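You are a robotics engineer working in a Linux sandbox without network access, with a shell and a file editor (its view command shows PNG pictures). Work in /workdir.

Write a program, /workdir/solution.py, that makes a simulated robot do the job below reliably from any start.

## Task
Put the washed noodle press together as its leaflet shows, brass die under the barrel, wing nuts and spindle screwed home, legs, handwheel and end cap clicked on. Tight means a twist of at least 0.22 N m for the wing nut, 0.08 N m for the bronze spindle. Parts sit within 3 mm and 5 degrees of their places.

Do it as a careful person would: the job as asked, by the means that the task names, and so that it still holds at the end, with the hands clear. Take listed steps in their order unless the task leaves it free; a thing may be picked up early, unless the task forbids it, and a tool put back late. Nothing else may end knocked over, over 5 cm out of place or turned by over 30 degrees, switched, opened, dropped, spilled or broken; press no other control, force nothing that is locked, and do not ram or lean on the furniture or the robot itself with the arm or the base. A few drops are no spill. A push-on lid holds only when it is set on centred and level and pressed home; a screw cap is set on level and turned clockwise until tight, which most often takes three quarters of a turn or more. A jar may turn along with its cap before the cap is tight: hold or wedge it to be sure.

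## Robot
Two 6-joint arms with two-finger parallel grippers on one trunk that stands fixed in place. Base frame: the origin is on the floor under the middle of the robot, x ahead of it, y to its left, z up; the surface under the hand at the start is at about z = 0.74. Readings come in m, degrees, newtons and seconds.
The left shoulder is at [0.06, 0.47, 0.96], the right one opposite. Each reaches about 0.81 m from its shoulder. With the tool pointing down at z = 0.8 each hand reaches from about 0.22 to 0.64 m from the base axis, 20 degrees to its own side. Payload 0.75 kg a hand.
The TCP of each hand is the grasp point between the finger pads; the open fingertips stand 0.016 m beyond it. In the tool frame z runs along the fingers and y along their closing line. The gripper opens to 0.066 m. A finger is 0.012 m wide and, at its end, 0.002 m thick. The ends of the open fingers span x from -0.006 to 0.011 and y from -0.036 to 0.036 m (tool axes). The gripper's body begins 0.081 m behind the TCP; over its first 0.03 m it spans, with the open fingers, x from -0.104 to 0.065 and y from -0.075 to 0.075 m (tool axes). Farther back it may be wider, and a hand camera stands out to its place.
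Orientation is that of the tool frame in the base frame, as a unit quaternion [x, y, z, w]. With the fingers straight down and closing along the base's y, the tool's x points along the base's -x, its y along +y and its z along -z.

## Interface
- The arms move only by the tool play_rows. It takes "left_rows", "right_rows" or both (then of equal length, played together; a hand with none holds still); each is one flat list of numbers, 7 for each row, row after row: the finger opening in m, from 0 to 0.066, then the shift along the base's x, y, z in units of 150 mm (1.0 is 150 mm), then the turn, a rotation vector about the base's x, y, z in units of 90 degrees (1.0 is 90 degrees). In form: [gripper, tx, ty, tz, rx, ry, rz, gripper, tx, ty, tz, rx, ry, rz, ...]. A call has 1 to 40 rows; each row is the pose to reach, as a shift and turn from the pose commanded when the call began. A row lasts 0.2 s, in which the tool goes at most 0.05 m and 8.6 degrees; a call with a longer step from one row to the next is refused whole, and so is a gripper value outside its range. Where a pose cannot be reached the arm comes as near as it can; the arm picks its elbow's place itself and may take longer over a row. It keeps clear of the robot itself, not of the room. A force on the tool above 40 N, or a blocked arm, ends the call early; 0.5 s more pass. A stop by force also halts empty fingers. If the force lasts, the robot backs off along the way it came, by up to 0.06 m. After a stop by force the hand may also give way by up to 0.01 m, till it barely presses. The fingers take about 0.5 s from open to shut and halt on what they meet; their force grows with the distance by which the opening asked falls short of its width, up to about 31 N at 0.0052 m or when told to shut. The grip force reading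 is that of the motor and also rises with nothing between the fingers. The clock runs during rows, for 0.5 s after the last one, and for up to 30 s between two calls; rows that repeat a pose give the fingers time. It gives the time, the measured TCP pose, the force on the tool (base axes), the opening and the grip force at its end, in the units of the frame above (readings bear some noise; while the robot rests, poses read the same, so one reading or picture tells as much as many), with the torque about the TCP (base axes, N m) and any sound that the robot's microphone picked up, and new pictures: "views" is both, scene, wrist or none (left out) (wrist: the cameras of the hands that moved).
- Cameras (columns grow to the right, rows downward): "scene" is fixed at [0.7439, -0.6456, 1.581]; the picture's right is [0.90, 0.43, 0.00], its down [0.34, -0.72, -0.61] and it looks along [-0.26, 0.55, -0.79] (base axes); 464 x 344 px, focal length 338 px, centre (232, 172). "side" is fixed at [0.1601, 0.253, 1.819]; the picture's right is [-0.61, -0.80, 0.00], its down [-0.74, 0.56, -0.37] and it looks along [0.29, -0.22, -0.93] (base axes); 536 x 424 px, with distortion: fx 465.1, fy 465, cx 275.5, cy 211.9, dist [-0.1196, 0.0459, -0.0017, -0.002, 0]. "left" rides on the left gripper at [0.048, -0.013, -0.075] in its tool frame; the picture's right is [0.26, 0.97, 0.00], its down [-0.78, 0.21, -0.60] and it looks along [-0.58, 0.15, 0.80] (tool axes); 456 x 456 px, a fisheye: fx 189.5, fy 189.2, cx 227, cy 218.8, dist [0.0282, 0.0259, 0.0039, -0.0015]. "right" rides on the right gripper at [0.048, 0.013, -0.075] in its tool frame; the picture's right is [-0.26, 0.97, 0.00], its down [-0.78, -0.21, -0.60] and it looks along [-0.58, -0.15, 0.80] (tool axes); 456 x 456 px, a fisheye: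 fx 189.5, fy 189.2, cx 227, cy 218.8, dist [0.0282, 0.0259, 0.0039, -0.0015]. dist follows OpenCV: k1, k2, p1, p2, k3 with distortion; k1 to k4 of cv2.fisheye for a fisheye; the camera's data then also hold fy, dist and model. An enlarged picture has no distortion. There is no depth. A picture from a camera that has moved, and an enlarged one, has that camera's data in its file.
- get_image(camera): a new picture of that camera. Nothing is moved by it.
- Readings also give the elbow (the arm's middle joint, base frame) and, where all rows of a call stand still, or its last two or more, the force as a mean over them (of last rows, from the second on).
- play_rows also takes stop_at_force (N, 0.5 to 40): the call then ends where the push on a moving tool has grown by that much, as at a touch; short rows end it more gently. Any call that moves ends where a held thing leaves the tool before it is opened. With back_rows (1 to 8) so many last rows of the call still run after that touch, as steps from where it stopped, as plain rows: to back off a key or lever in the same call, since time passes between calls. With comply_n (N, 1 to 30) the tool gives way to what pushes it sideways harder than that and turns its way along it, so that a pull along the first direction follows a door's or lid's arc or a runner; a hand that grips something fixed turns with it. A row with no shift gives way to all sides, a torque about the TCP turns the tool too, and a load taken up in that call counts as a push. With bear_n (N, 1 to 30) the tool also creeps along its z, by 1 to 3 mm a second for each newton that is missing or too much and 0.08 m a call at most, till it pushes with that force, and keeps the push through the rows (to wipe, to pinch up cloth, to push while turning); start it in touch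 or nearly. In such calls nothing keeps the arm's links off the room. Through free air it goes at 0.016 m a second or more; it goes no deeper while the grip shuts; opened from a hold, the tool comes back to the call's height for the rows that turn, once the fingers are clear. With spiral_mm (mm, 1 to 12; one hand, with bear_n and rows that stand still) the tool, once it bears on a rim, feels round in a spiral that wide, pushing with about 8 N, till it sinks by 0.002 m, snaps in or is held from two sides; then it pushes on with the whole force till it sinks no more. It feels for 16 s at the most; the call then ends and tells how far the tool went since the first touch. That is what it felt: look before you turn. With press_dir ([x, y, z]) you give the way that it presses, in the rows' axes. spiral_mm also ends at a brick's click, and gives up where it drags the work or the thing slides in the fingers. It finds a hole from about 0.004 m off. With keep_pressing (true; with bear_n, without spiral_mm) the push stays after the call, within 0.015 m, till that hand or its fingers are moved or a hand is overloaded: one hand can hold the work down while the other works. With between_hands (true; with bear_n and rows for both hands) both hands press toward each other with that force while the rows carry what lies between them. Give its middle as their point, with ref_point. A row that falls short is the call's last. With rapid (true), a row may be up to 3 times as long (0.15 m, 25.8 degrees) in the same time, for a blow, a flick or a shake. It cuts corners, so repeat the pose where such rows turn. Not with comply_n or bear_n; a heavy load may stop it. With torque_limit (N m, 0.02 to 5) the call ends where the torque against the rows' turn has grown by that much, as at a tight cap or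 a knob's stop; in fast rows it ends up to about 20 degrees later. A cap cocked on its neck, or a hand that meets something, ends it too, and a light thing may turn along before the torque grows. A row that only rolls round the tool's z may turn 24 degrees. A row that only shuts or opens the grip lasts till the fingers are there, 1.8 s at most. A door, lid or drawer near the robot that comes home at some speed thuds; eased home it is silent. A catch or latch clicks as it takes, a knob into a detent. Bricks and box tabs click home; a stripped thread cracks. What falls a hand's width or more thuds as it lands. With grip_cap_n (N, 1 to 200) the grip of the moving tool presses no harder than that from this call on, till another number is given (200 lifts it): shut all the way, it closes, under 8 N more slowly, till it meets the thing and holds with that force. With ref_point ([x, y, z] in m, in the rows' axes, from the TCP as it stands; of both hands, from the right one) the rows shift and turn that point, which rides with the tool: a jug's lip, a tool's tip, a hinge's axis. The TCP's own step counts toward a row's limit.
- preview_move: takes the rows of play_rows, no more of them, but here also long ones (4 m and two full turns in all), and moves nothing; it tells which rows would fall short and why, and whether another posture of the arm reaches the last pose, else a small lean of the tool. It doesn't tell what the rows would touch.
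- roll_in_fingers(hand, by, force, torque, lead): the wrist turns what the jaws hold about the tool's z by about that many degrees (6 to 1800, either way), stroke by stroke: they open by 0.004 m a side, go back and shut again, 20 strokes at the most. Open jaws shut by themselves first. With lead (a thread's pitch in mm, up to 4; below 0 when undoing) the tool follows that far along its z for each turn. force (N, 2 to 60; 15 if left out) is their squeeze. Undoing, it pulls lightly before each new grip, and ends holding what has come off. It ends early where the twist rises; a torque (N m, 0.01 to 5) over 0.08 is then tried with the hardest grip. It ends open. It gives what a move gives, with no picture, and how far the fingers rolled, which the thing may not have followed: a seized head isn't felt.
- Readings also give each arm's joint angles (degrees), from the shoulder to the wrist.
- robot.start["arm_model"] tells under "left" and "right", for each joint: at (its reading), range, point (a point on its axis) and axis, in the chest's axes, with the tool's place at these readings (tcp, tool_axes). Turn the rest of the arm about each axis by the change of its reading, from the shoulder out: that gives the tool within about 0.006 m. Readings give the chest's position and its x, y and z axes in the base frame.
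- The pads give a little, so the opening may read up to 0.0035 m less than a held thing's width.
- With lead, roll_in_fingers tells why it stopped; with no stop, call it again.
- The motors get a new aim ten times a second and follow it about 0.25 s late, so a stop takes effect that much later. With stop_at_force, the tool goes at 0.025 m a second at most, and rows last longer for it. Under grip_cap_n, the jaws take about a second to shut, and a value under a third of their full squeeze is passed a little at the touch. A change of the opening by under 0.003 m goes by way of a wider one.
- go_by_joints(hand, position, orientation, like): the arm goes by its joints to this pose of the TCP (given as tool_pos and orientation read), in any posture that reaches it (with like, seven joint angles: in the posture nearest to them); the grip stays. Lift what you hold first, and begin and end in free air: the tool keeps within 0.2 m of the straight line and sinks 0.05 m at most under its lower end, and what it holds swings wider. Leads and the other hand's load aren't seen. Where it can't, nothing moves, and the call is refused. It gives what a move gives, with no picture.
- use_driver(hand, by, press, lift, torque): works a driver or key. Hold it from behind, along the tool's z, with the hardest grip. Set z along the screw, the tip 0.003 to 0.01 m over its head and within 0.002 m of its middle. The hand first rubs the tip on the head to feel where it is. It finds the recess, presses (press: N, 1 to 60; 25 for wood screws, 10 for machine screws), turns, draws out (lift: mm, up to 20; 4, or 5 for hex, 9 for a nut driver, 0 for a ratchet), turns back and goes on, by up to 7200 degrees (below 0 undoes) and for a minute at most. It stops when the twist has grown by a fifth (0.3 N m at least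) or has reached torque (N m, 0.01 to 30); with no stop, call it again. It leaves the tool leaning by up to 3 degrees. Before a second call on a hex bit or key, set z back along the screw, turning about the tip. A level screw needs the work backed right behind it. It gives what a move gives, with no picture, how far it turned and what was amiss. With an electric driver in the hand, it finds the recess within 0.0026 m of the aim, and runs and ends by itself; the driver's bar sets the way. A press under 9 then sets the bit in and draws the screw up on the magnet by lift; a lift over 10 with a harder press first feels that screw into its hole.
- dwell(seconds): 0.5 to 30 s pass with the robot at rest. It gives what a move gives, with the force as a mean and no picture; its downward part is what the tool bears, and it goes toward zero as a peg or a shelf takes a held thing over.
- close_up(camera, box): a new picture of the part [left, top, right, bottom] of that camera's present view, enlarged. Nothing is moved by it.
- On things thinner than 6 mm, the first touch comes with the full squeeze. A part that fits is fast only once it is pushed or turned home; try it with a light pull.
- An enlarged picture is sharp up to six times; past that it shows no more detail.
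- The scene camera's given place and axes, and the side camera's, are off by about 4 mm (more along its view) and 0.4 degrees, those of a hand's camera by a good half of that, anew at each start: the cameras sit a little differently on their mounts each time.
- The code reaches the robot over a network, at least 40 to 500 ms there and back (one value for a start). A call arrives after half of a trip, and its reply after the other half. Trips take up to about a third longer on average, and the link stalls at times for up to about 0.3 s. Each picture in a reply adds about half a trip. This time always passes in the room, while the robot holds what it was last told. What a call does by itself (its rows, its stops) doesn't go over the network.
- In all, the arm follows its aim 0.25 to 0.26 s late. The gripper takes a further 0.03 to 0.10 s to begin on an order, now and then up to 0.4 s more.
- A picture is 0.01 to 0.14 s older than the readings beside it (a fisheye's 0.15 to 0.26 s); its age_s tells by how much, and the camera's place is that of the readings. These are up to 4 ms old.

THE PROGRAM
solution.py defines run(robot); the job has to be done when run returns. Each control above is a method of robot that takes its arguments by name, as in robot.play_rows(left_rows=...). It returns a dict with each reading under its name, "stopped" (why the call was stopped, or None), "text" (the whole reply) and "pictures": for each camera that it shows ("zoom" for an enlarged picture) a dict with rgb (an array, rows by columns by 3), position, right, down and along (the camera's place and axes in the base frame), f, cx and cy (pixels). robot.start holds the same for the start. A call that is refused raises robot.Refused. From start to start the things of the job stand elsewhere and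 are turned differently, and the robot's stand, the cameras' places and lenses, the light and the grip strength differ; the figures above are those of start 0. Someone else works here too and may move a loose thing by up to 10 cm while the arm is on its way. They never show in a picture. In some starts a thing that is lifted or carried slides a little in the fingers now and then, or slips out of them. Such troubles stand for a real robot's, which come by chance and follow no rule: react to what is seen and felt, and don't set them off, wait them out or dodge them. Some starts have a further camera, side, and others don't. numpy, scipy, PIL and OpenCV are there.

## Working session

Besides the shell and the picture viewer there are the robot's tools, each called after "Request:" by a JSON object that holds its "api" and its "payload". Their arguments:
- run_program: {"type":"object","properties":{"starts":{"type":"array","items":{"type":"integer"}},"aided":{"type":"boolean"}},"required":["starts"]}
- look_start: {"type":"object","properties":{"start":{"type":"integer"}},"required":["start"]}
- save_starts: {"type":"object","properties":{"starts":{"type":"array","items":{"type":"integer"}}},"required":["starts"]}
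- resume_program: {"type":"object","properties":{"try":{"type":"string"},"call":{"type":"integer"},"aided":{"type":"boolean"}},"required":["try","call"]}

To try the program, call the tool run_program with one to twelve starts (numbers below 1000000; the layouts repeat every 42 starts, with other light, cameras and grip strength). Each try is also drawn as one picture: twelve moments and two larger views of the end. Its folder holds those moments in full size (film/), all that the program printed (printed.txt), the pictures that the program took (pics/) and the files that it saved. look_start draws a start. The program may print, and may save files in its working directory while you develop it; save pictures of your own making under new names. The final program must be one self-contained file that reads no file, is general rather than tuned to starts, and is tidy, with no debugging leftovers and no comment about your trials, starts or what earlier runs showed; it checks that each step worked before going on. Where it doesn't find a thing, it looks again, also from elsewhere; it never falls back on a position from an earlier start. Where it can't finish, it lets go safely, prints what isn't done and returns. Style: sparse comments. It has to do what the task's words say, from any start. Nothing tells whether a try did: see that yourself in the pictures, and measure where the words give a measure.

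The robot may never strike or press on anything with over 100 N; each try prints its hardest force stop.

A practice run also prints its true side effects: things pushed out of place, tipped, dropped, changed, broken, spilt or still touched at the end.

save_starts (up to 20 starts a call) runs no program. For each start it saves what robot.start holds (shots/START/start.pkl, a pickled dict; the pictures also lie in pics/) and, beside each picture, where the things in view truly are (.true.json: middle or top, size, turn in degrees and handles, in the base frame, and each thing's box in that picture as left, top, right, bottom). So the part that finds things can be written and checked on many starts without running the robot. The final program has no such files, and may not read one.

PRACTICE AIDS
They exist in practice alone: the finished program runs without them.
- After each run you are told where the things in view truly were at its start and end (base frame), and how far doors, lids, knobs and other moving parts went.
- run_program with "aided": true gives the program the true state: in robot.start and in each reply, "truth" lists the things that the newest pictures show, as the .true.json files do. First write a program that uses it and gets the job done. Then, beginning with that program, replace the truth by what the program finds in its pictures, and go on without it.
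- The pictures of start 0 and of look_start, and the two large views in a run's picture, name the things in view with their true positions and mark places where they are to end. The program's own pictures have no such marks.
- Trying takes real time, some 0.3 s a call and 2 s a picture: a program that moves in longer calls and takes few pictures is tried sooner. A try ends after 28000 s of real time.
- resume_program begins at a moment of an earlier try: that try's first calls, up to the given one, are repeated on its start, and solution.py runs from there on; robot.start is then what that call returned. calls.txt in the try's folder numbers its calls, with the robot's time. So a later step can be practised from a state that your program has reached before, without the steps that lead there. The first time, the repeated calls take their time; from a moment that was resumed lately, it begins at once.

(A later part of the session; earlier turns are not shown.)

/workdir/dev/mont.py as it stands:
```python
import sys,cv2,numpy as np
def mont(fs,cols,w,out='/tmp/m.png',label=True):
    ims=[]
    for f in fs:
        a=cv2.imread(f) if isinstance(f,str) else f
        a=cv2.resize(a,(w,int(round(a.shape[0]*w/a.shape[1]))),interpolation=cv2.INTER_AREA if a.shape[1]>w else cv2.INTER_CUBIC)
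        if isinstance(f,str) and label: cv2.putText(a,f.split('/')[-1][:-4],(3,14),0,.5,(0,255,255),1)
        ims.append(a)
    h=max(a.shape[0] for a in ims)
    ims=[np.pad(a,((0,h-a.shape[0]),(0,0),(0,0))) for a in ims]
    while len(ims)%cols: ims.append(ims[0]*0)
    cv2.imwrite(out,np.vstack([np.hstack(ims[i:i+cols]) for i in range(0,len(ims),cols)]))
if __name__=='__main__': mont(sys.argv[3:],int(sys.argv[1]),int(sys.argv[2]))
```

```bash
cd /workdir; cp dev/stub.py solution.py; wc -l src/*.py dev/*.py; cat dev/lib.py dev/stub.py dev/build.py dev/ed.py
```

```text
   251 src/a_geom.py
   188 src/b_parts.py
   231 src/c_vision.py
   314 src/d_arm.py
   229 src/e_search.py
   437 src/f_plan.py
   594 src/g_work.py
   192 src/h_screw.py
   138 src/i_job.py
    50 dev/basic.py
    10 dev/build.py
    28 dev/cam.py
     8 dev/ed.py
    51 dev/fitdims.py
    13 dev/lg.py
    74 dev/lib.py
    13 dev/mont.py
    20 dev/rect.py
     7 dev/s1.py
    12 dev/s10.py
    11 dev/s11.py
    22 dev/s12.py
    13 dev/s13.py
     5 dev/s2.py
    37 dev/s3.py
    31 dev/s4.py
    10 dev/s5.py
    10 dev/s6.py
    19 dev/s7.py
    30 dev/s8.py
    30 dev/s9.py
     4 dev/stub.py
    15 dev/t1.py
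    10 dev/t10.py
    41 dev/t11.py
     8 dev/t12.py
    27 dev/t2.py
    11 dev/t3.py
    29 dev/t4.py
    16 dev/t5.py
    23 dev/t6.py
    34 dev/t7.py
    10 dev/t8.py
    11 dev/t9.py
    37 dev/x1.py
  3354 total
import pickle,sys,glob,os,time,traceback
class Dev:
    calls=0; n=0; t=0; job=None; shots=True; trace=[]
    def call(s,name,args,reply):
        s.calls+=1; s.t=reply.get('t',s.t)
        txt=reply['text']
        for line in txt.split('\n'):
            if any(w in line.lower() for w in('heard','stopped','reach')): s.note('  >>',line[:160])
        if 'truth' in reply: s.truth=reply['truth']
    def note(s,*a,quiet=False):
        f=lambda x: '['+' '.join(f'{v:.3f}' if np.abs(x).max()<1 and len(x)<3 else f'{v:.1f}' for v in x)+']' if isinstance(x,np.ndarray) else f'{x:.2f}' if isinstance(x,(float,np.floating)) else str(x)
        open('log.txt','a').write(f'{s.calls} {s.t:.0f}s '+' '.join(map(f,a))+'\n')
    last=99; skip=()
    def trouble(s,e):
        tb=traceback.extract_tb(e.__traceback__); s.note('TROUBLE',repr(e)[:90],'<'.join(f.name for f in tb[::-1][:4]))
    def step(s,job):
        k=19-len(job.todo)
        while k in s.skip: job.todo.pop(0); k+=1
        save_state(job,k)
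        if k>=s.last: raise Done()
        s.note('=== STEP',k,job.todo[0].name)
    def show(s,name,views,bodies):
        if not s.shots: return
        os.makedirs('dbg',exist_ok=True)
        for k,v in enumerate(views): cv2.imwrite(f'dbg/{s.calls:04d}_{name}{k}.jpg',draw(v,bodies,1.3))
        pickle.dump(([ (v.rgb,{k:x for k,x in v.__dict__.items() if k not in('rgb','_slopes','blockers')},[(SNAME.get(id(b[0])),)+b[1:] for b in v.blockers]) for v in views],[(SNAME.get(id(b[0])),b[1]) for b in bodies]),open(f'dbg/{s.calls:04d}_{name}.pkl','wb')) if os.environ.get('KEEP') else None
DEV=Dev()
class Done(Exception): pass
for _f in sorted(glob.glob('/workdir/src/[a-z]_*.py')): exec(compile(open(_f).read(),_f,'exec'))
UNITS=np.array([MM]*3+[DEG]*3)
ALLSH={**SHAPES,'f-':FINGER_SHAPES[-1],'f+':FINGER_SHAPES[1],'body':BODY_SHAPE,'limb':LIMB}; SNAME={id(v):k for k,v in ALLSH.items()}
np.set_printoptions(suppress=True,linewidth=200,precision=2)
from mont import mont
def draw(v,bodies,scale=1.5,others=(),im=None,col=(0,0,255)):
    if im is None: im=cv2.resize(v.rgb[:,:,::-1],None,fx=scale,fy=scale,interpolation=cv2.INTER_CUBIC)
    for s,T in bodies:
        P,D=v.visible_edges(s,T,[(o,p,-.12*MM) for o,p in bodies if p is not T]+list(others))
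        if not len(P): continue
        for u in (v.project(P)+.5)*scale-.5: cv2.circle(im,tuple(int(round(a*8)) for a in u),7,col,-1,cv2.LINE_AA,3)
    return im
def readpose(r,h): return frame(r[h+'_tool_pos'],Rotation.from_quat(r[h+'_orientation']).as_matrix())
SH={'left':np.array([.06,.47,.96]),'right':np.array([.06,-.47,.96])}
class Pk(pickle.Pickler):
    def persistent_id(s,o):
        if isinstance(o,Shape): return ('s',SNAME[id(o)])
        if isinstance(o,Kind): return ('k',o.name)
        if o is getattr(s,'robot',s): return ('r',0)
class Un(pickle.Unpickler):
    def persistent_load(s,p): return ALLSH[p[1]] if p[0]=='s' else KINDS[p[1]] if p[0]=='k' else s.robot
def save_state(job,k):
    sc=job.scene; keep=sc.apart,sc.height,sc.bare; sc.apart,sc.height,sc.bare=[a.astype(np.float16) for a in keep]
    pics=job.link.last.pop('pictures',None)
    with open(f'state_{k}.pkl','wb') as f: p=Pk(f); p.robot=job.link.robot; p.dump((job,k,DEV.calls,DEV.t))
    sc.apart,sc.height,sc.bare=keep; DEV.note('STATE',k,'call',DEV.calls)
def load_state(path,robot=None):
    with open(path,'rb') as f: u=Un(f); u.robot=robot; job,k,calls,t=u.load()
    sc=job.scene; sc.apart,sc.height,sc.bare=[a.astype(np.float32) for a in (sc.apart,sc.height,sc.bare)]
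    return job,k,calls,t
def dev_run(robot,last=99,resume=None,extra=None,skip=()):
    t0=time.time(); DEV.last,DEV.skip=last,skip; msg='ok'
    try:
        if resume:
            job,first,DEV.calls,DEV.t=load_state(resume,robot); job.link.last.update(robot.start)
            for a in job.active: a.resync()
            if extra: extra(job)
            job.work()
        else:
            job=Job(robot); job.assemble()
        save_state(job,19); job.stand_down()
    except Done: msg='done'
    except Exception as e:
        DEV.note('FAIL',traceback.format_exc()); msg='FAIL '+repr(e)[:100]
        if isinstance(e,Setback): job.stand_down()
    print(msg,f'calls {DEV.calls} t {DEV.t:.0f} real {time.time()-t0:.0f} cpu {time.process_time():.0f}')
import sys; sys.path.insert(0,'/workdir/dev')
from lib import *
def run(robot):
    dev_run(robot)
import glob,re,sys
parts=[]
for f in sorted(glob.glob('/workdir/src/[a-z]_*.py')):
    lines=[l for l in open(f).read().split('\n') if not l.rstrip().endswith('# dev')]
    parts.append('\n'.join(lines).strip('\n'))
txt='\n\n\n'.join(parts)+'\n'
assert 'DEV' not in txt
compile(txt,'solution.py','exec')
open(sys.argv[1] if len(sys.argv)>1 else '/workdir/solution.py','w').write(txt)
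print(len(txt.split('\n')),'lines')
def ed(f,*pairs):
    p='/workdir/src/'+f if not f.startswith('/') else f; s=open(p).read()
    for a,b in zip(pairs[::2],pairs[1::2]):
        if isinstance(a,tuple):
            i=s.index(a[0]); j=s.index(a[1],i+1) if a[1] else len(s); s=s[:i]+b+s[j:]
        else:
            assert s.count(a)==1,(s.count(a),a); s=s.replace(a,b)
    open(p,'w').write(s)
```

```bash
cd /workdir; cat src/a_geom.py src/b_parts.py
```

```text
"""Assembles the noodle press.

Every part has a small geometric model. Its edges are fitted to the pictures to find the part, to learn where the
soft arms truly are, and to line up what a hand holds with its place. The base is fixed near the end of the arms'
reach, so grasps are planned with a leaning tool and checked for room.
"""
import contextlib
import copy
import functools
import heapq
import itertools
import re

import cv2
import numpy as np
from scipy.spatial.transform import Rotation

cv2.setNumThreads(1)

MM = 0.001
DEG = np.pi / 180
BENCH = 0.74
PIXEL_MIDDLE = 0.5
HANDS = ("left", "right")
UP = np.array([0.0, 0.0, 1.0])


# ---------------------------------------------------------------- frames

def norm(v):
    return float(np.linalg.norm(v))


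def unit(v):
    return np.asarray(v, float) / (np.linalg.norm(v, axis=-1, keepdims=True) + 1e-12)


def wrap(a, period=2 * np.pi):
    return (a + period / 2) % period - period / 2


def rot(v):
    return cv2.Rodrigues(np.asarray(v, float))[0]


def rotvec(R):
    return Rotation.from_matrix(R).as_rotvec()


def frame(t=(0, 0, 0), R=None):
    T = np.eye(4)
    T[:3, 3] = t
    if R is not None:
        T[:3, :3] = R
    return T


def flat(x, y, z, yaw=0.0):
    return frame((x, y, z), rot([0, 0, yaw]))


def inv(T):
    return frame(-T[:3, :3].T @ T[:3, 3], T[:3, :3].T)


def apply(T, P):
    return np.asarray(P) @ T[:3, :3].T + T[:3, 3]


def shifted(T, d):
    return frame(T[:3, 3] + d, T[:3, :3])


def nudged(T, x, pivot=None):
    """T shifted by x[:3] and turned by x[3:] about pivot, all in the outer frame."""
    pivot = T[:3, 3] if pivot is None else pivot
    R = rot(x[3:])
    return frame(pivot + R @ (T[:3, 3] - pivot) + x[:3], R @ T[:3, :3])


def gap(A, B):
    """The shift and turn that take A to B."""
    return np.r_[B[:3, 3] - A[:3, 3], rotvec(B[:3, :3] @ A[:3, :3].T)]


def yaw_of(T):
    return float(np.arctan2(T[1, 0], T[0, 0]))


def lean_of(T):
    return float(np.arccos(np.clip(T[2, 2], -1, 1)))


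def spin(T, angle):
    return T @ flat(0, 0, 0, angle)


def skews(P):
    S = np.zeros(P.shape[:-1] + (3, 3))
    S[..., 0, 1], S[..., 0, 2], S[..., 1, 2] = -P[..., 2], P[..., 1], -P[..., 0]
    return S - np.swapaxes(S, -1, -2)


# ---------------------------------------------------------------- shapes

class Shape:
    """A part made of upright rounds and slabs (given in mm): its edges, outlines and solid volume."""

    def __init__(self):
        self.points, self.tangents = np.zeros((0, 3)), np.zeros((0, 3))
        self.flanks = np.zeros((0, 5))
        self.solids = []
        self.low, self.high = np.full(3, 1.0), np.full(3, -1.0)

    def _add(self, P, T):
        self.points = np.vstack([self.points, P * MM])
        self.tangents = np.vstack([self.tangents, T])

    def _solid(self, at, z0, z1, half, boxy, holes):
        at, half = np.array(at) * MM, np.array(half) * MM
        self.solids.append((at, z0 * MM, z1 * MM, half, boxy, np.array(holes, float).reshape(-1, 3) * MM))
        self.low = np.minimum(self.low, [*(at - half), z0 * MM])
        self.high = np.maximum(self.high, [*(at + half), z1 * MM])

    def arc(self, z, r, at=(0, 0), start=0.0, sweep=2 * np.pi, count=None):
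        count = count or max(4, int(sweep / np.pi * (8 + 0.9 * r)))
        a = start + sweep * (np.arange(count) + 0.5) / count
        c, s = np.cos(a), np.sin(a)
        self._add(np.c_[at[0] + r * c, at[1] + r * s, 0 * a + z], np.c_[-s, c, 0 * a])
        return self

    def line(self, a, b, count=None):
        a, b = np.array(a, float), np.array(b, float)
        count = count or max(3, int(norm(b - a) / 5))
        self._add(a + np.outer((np.arange(count) + 0.5) / count, b - a), np.tile(unit(b - a), (count, 1)))
        return self

    def round(self, z0, z1, r0, r1=None, bore=0.0, at=(0, 0), rims="bt", bores="bt", flank=True):
        r1 = r0 if r1 is None else r1
        for key, z, r in (("b", z0, r0), ("t", z1, r1)):
            if key in rims:
                self.arc(z, r, at)
            if bore and key in bores:
                self.arc(z, bore, at)
        if flank:
            count = 1 + int(np.sqrt(z1 - z0) * 2)
            u = (np.arange(count) + 0.5) / count
            rows = np.c_[0 * u + at[0], 0 * u + at[1], z0 + u * (z1 - z0), r0 + u * (r1 - r0)] * MM
            self.flanks = np.vstack([self.flanks, np.c_[rows, 0 * u + (r1 - r0) / (z1 - z0)]])
        self._solid(at, z0, z1, [min(r0, r1)] * 2, False, [(*at, bore)] if bore else [])
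        return self

    def slab(self, z0, z1, hx, hy, corner=0.0, holes=(), at=(0, 0), rims="bt", spacing=5):
        corners = [(at[0] + sx * (hx - corner), at[1] + sy * (hy - corner)) for sx, sy in ((1, 1), (-1, 1), (-1, -1), (1, -1))]
        for key, z in (("b", z0), ("t", z1)):
            if key not in rims:
                continue
            for k, (x, y) in enumerate(corners):
                (u, v), out = corners[k - 1], corner * np.array([np.cos(k * np.pi / 2), np.sin(k * np.pi / 2), 0])
                self.line(out + (u, v, z), out + (x, y, z), max(3, int(np.hypot(x - u, y - v) / spacing)))
                if corner > 3:
                    self.arc(z, corner, (x, y), k * np.pi / 2, np.pi / 2, int(2 + 2.5 * corner / spacing))
            for x, y, r in holes:
                self.arc(z, r, (x, y))
        if corner > 10:
            for xy in corners:
                self.round(z0, z1, corner, at=xy, rims="")
                self.solids[-1] = self.solids[-1][:-1] + (np.array(holes) * MM,)
            self._solid(at, z0, z1, (hx, hy - corner), True, holes)
            hx -= corner
        self._solid(at, z0, z1, (hx, hy), True, holes)
        return self

    @property
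    def middle(self):
        return (self.low + self.high) / 2

    @property
    def radius(self):
        return norm(self.high - self.low) / 2

    def hull(self):
        """Points spread over the surface."""
        P = np.vstack([self.edges(eye)[0] for eye in ([1, 0, 0], [0, 1, 0])])
        return P[np.unique(np.rint(P / 0.007), axis=0, return_index=True)[1]]

    def edges(self, eye):
        """Points and tangents of all edges and outlines for a viewer at eye."""
        x, y, z, r, slope = self.flanks.T
        dx, dy = eye[0] - x, eye[1] - y
        half = np.arccos(np.clip((r + slope * (eye[2] - z)) / (np.hypot(dx, dy) + 1e-9), -1, 1))
        P, T = [self.points], [self.tangents]
        for side in (-1, 1):
            a = np.arctan2(dy, dx) + side * half
            P.append(np.c_[x + r * np.cos(a), y + r * np.sin(a), z])
            T.append(unit(np.c_[slope * np.cos(a), slope * np.sin(a), 0 * a + 1]))
        return np.vstack(P), np.vstack(T)

    def hides(self, P, eye, grow):
        """Which points the shape, grown by that much, hides from eye."""
        hidden = np.zeros(len(P), bool)
        D = eye - P
        D = np.where(np.abs(D) < 1e-9, 1e-9, D)
        flat_sq = D[:, 0] ** 2 + D[:, 1] ** 2

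        def through_circle(x, y, r):
            ox, oy = P[:, 0] - x, P[:, 1] - y
            b = (ox * D[:, 0] + oy * D[:, 1]) / flat_sq
            disc = b * b - (ox * ox + oy * oy - r * r) / flat_sq
            root = np.where(disc > 0, np.sqrt(np.abs(disc)), -9.0)
            return -b - root, -b + root

        def through_band(axis, lo, hi):
            a, b = (lo - P[:, axis]) / D[:, axis], (hi - P[:, axis]) / D[:, axis]
            return np.minimum(a, b), np.maximum(a, b)

        for at, z0, z1, half, boxy, holes in self.solids:
            spans = [through_band(2, z0 - grow, z1 + grow)]
            if boxy:
                spans += [through_band(k, at[k] - half[k] - grow, at[k] + half[k] + grow) for k in (0, 1)]
            else:
                spans.append(through_circle(*at, half[0] + grow))
            enter = np.maximum(np.max([s[0] for s in spans], 0), 0)
            leave = np.minimum(np.min([s[1] for s in spans], 0), 1)
            hit = leave > enter
            if hit.any():
                for x, y, r in holes:
                    a, b = through_circle(x, y, r - grow)
                    hit &= ~((a <= enter) & (b >= leave))
                hidden |= hit
        return hidden

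    def distance(self, P):
        """Distance of points from the solid volume, below zero inside."""
        best = np.full(len(P), 1.0)
        for at, z0, z1, half, boxy, holes in self.solids:
            d = P[:, :2] - at
            if boxy:
                d = np.abs(d) - half
                side = np.hypot(*np.maximum(d, 0).T) + np.minimum(d.max(1), 0)
            else:
                side = np.hypot(*d.T) - half[0]
            for x, y, r in holes:
                side = np.maximum(side, r - np.hypot(P[:, 0] - x, P[:, 1] - y))
            tall = np.maximum(z0 - P[:, 2], P[:, 2] - z1)
            outside = np.hypot(np.maximum(side, 0), np.maximum(tall, 0))
            best = np.minimum(best, outside + np.minimum(np.maximum(side, tall), 0))
        return best


PEGS = [(80 * a, 36 * b) for a in (-1, 1) for b in (-1, 1)]
AXIS_Y, POST_X, RING_X, RING_Y = 30, 58, 40, -55


def make_shapes():
    base = Shape().slab(0, 16, 105, 85, rims="").slab(0.6, 15.9, 104.4, 84.4, 2, rims="b")
    for s in (-1, 1):
        base.line((-102, s * 84.4, 15.7), (102, s * 84.4, 15.7)).line((s * 104.4, -82, 15.7), (s * 104.4, 82, 15.7))
        base.round(16, 21, 26.45, bore=22.8, at=(s * RING_X, RING_Y))
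    base.solids = base.solids[2:] + [(np.zeros(2), 0.001, 0.0156, np.array([0.1043, 0.0843]), True, np.zeros((0, 3)))]
    base.round(16, 20.1, 37.75, bore=34.5, at=(0, AXIS_Y))
    for x, y in PEGS:
        base.round(16, 30.4, 4.95, at=(x, y + AXIS_Y)).round(30.4, 32, 4.95, 3.6, at=(x, y + AXIS_Y), rims="t")

    table = Shape().slab(0, 8, 95, 50, 8, [(x, y, 5.55) for x, y in PEGS] + [(0, 0, 17.9)]).round(8, 18, 25.15, bore=22.85)
    nut = Shape().round(0, 10, 9, bore=4.55)
    for s in (-1, 1):
        at = (s * POST_X, 0)
        table.round(8, 108, 6.45, at=at).round(108, 132.8, 3.95, at=at).round(132.8, 134, 3.95, 2.8, at=at, rims="t")
        nut.slab(3.2, 18.4, 5.5, 1.7, at=(s * 13.2, 0), spacing=1.1)
        for a in (-1, 1):
            nut.line((s * 18.6, a * 1.6, 4), (s * 18.6, a * 1.6, 17.5), 12).line((s * 7.8, a * 1.6, 11), (s * 7.8, a * 1.6, 17.5), 6)

    return {
        "base": base,
        "leg": Shape().round(0, 60, 10.9).round(60, 69.3, 4.95).round(69.3, 71, 4.95, 3.2, rims="t").arc(17, 10.9),
        "dish": Shape().round(0, 9, 32.5, 35.6, 30.5, rims="b", bores="").round(9, 18, 35.6, 38.8, 33.5, rims="", bores="")
        .round(18, 27.6, 38.8, 42, 36.6, rims="t", bores="").round(0, 3, 31, rims="", flank=False).arc(3.2, 30.3),
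        "table": table,
        "seal": Shape().round(0.4, 4.7, 29.35, bore=25.9),
        "stand": Shape().round(0, 10, 28.7, rims="b").round(10, 12.8, 24.3, rims="t", flank=False),
        "die": Shape().round(0, 16.8, 22).round(16.8, 18, 22, 20.8, rims="", flank=False),
        "barrel": Shape().round(0, 70, 29.15, bore=26.5),
        "piston": Shape().round(0, 14, 25.35).round(14, 74.2, 8.95).round(74.2, 76, 7.5, rims="", flank=False),
        "lid": Shape().round(7, 16, 29.1, bore=9.8).round(0, 7, 25.3, bore=9.8, rims="b", bores="b"),
        "yoke": Shape().slab(0, 14, 75, 18, 11, [(-POST_X, 0, 4.4), (POST_X, 0, 4.4), (0, 0, 6.45)], spacing=2),
        "nut": nut,
        "spindle": Shape().round(0, 34, 5.85).round(34, 48, 14.8).round(48, 75.5, 4.95).round(75.5, 77, 3.8, rims="", flank=False),
        "wheel": Shape().round(0, 10, 41.5, bore=32.7).round(0, 17, 13.9, bore=5.4),
        "cap": Shape().round(0, 14.3, 10.95).round(14.3, 19.6, 10.95, 6.6, rims="t"),
        "holder": Shape().slab(0, 5, 25, 25).round(5, 25, 12, bore=7),
    }


SHAPES = make_shapes()


# ---------------------------------------------------------------- arm kinematics

UPPER_ARM, FOREARM, WRIST = 0.3059, 0.3, 0.1998
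TOOL_AXES = np.array([[0, 0, 1.0], [0, 1, 0], [-1, 0, 0]])
DOWN = np.diag([-1.0, 1, -1])


def about(axis, angle):
    """Turns about one axis, for any array of angles."""
    angle = np.asarray(angle, float)
    R = np.zeros(angle.shape + (3, 3))
    i, j = (axis + 1) % 3, (axis + 2) % 3
    R[..., axis, axis] = 1
    R[..., i, i] = R[..., j, j] = np.cos(angle)
    R[..., j, i] = np.sin(angle)
    R[..., i, j] = -np.sin(angle)
    return R


def tool_turn(azimuth, tilt, roll=0.0):
    """The tool pointing down, then leaning so that the fingers point out along azimuth."""
    return about(2, azimuth) @ about(1, -np.asarray(tilt)) @ DOWN @ about(2, roll)


def joints_for(shoulder, T):
    """Waist, shoulder, elbow, forearm roll, wrist bend and wrist roll for any array of tool poses."""
    w = T[..., :3, 3] - WRIST * T[..., :3, 2] - shoulder
    d = np.linalg.norm(w, axis=-1)
    waist = np.arctan2(w[..., 1], w[..., 0])
    lift = np.arccos(np.clip((UPPER_ARM ** 2 + d * d - FOREARM ** 2) / (2 * UPPER_ARM * d), -1, 1))
    elbow = np.arccos(np.clip((d * d - UPPER_ARM ** 2 - FOREARM ** 2) / (2 * UPPER_ARM * FOREARM), -1, 1))
    pitch = -np.arcsin(w[..., 2] / d) - lift
    M = np.swapaxes(about(2, waist) @ about(1, pitch + elbow), -1, -2) @ T[..., :3, :3] @ TOOL_AXES.T
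    bend = np.arccos(np.clip(M[..., 0, 0], -1, 1))
    return np.stack([waist, pitch, elbow, np.arctan2(M[..., 1, 0], -M[..., 2, 0]), bend,
                     np.arctan2(M[..., 0, 1], M[..., 0, 2])], -1)


def forward(shoulder, q):
    """The tool pose, and each joint's point and axis, for any array of joint angles."""
    R, p, points, axes = np.eye(3), np.zeros(q.shape[:-1] + (3,)) + shoulder, [], []
    for j, (axis, length) in enumerate(zip((2, 1, 1, 0, 1, 0), (0, UPPER_ARM, FOREARM, 0, 0, WRIST))):
        R = R @ about(axis, q[..., j])
        points.append(p)
        axes.append(R[..., axis])
        p = p + length * R[..., 0]
    T = np.zeros(q.shape[:-1] + (4, 4))
    T[..., :3, :3], T[..., :3, 3], T[..., 3, 3] = R @ TOOL_AXES, p, 1
    return T, np.array(points), np.array(axes)


def reach_margin(q):
    """How far joint angles lie inside the arm's limits, in metres at the wrist (a degree counts as 3 mm)."""
    stretch = np.sqrt(UPPER_ARM ** 2 + FOREARM ** 2 + 2 * UPPER_ARM * FOREARM * np.cos(np.maximum(q[..., 2], 0)))
    q = q / DEG
    turns = np.min([-9.8 - q[..., 1], (q[..., 4] - 8) / 2, 124 - q[..., 4], 110 - np.abs(q[..., 3]),
                    172 - np.abs(q[..., 5]), 160 - q[..., 2]], 0)
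    return np.minimum(0.603 - stretch, turns * 3 * MM)


# ---------------------------------------------------------------- the gripper's shape

FINGER = [(16, -2, 7, 2.5), (0, -7.7, 10.4, 10), (-16, -13.5, 14, 17), (-35, -20, 18, 24), (-58, -26, 24, 26)]
FINGER_OUTLINE = [((-1.9, 0, 16.4), (-25.7, 6.6, -50)), ((6.9, 3.9, 17.2), (18, 24.6, -35)), ((0, 0, 16.4), (5.5, 0, 16.3))]
BODY = [((-14, 26), (-75, 75), (-100, -81)), ((-22, 26), (-72, 72), (-120, -100)), ((-34, 22), (-28, 28), (-145, -95)),
        ((-104, -56), (-22, 22), (-140, -84)), ((-60, -30), (-11, 11), (-138, -110)), ((-30, 30), (-32, 32), (-225, -145))]
CAMERA_BOX = {"left": ((34, 66), (-30, 4), (-104, -76)), "right": ((34, 66), (-4, 30), (-104, -76))}


def boxes(rows):
    shape = Shape()
    for (x0, x1), (y0, y1), (z0, z1) in rows:
        shape.slab(z0, z1, (x1 - x0) / 2, (y1 - y0) / 2, at=((x0 + x1) / 2, (y0 + y1) / 2), rims="")
    return shape


def finger_at(z):
    table = np.array(FINGER[::-1], float)
    return [np.interp(z, table[:, 0], table[:, k]) for k in (1, 2, 3)]


def finger_shape(side):
    cuts = [16, 11, 6, 0, -7, -15, -25, -36, -48, -62, -81]
    rows = []
    for z1, z0 in zip(cuts, cuts[1:]):
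        x0, x1, thick = finger_at(max((z0 + z1) / 2, -58))
        rows.append(((x0, x1), sorted((0, side * thick)), (z0, z1)))
    return boxes(rows)


FINGER_SHAPES = {side: finger_shape(side) for side in (-1, 1)}
BODY_SHAPE = boxes(BODY)


def hand_bodies(T, width, grow):
    fingers = [(shape, T @ frame((0, side * width / 2, 0)), grow) for side, shape in FINGER_SHAPES.items()]
    return fingers + [(BODY_SHAPE, T, grow)]


LIMB = Shape().round(-40, 340, 52, rims="", flank=False)


def arm_bodies(shoulder, q):
    T, points, _ = forward(shoulder, q)
    bodies = hand_bodies(T, 0.066, 0.02)
    for a, b in ((points[1], points[2]), (points[2], points[3]), (points[1], points[1] - UP * 0.3 + 1e-3)):
        turn = unit(np.cross(UP, b - a)) * np.arccos(unit(b - a)[2])
        bodies.append((LIMB, frame(a, rot(turn)), 0.01))
    return bodies


def skin(rows, spacing):
    """Points on the faces of boxes given in mm."""
    points = []
    for box in rows:
        axes = [np.linspace(lo, hi, int((hi - lo) / spacing) + 2) for lo, hi in box]
        block = np.stack(np.meshgrid(*axes, indexing="ij"), -1)
        inner = np.zeros(block.shape[:3], bool)
        inner[1:-1, 1:-1, 1:-1] = True
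        points.append(block[~inner])
    return np.vstack(points) * MM


def finger_skin():
    points = []
    for z in np.r_[16, 12, 7, np.arange(0, -81, -8)]:
        x0, x1, thick = finger_at(z)
        points += [(x, y, z) for x in np.linspace(x0, x1, int((x1 - x0) / 9) + 2) for y in np.linspace(0, thick, int(thick / 12) + 2)]
    return np.array(points) * MM


FINGER_SKIN = finger_skin()
BODY_SKINS = {hand: skin(BODY + [CAMERA_BOX[hand]], 13) for hand in HANDS}


def hand_skin(hand, width):
    """Points on the hand; how much nearer than the rest each may come to things; and which lie on the pads."""
    finger = FINGER_SKIN + [0, width / 2, 0]
    P = np.vstack([finger, finger * [1, -1, 1], BODY_SKINS[hand]])
    pads = (np.abs(np.abs(P[:, 1]) - width / 2) < 1e-6) & (np.arange(len(P)) < 2 * len(finger))
    return P, np.interp(P[:, 2], [-0.03, 0.016], [0, 7 * MM]), pads
```

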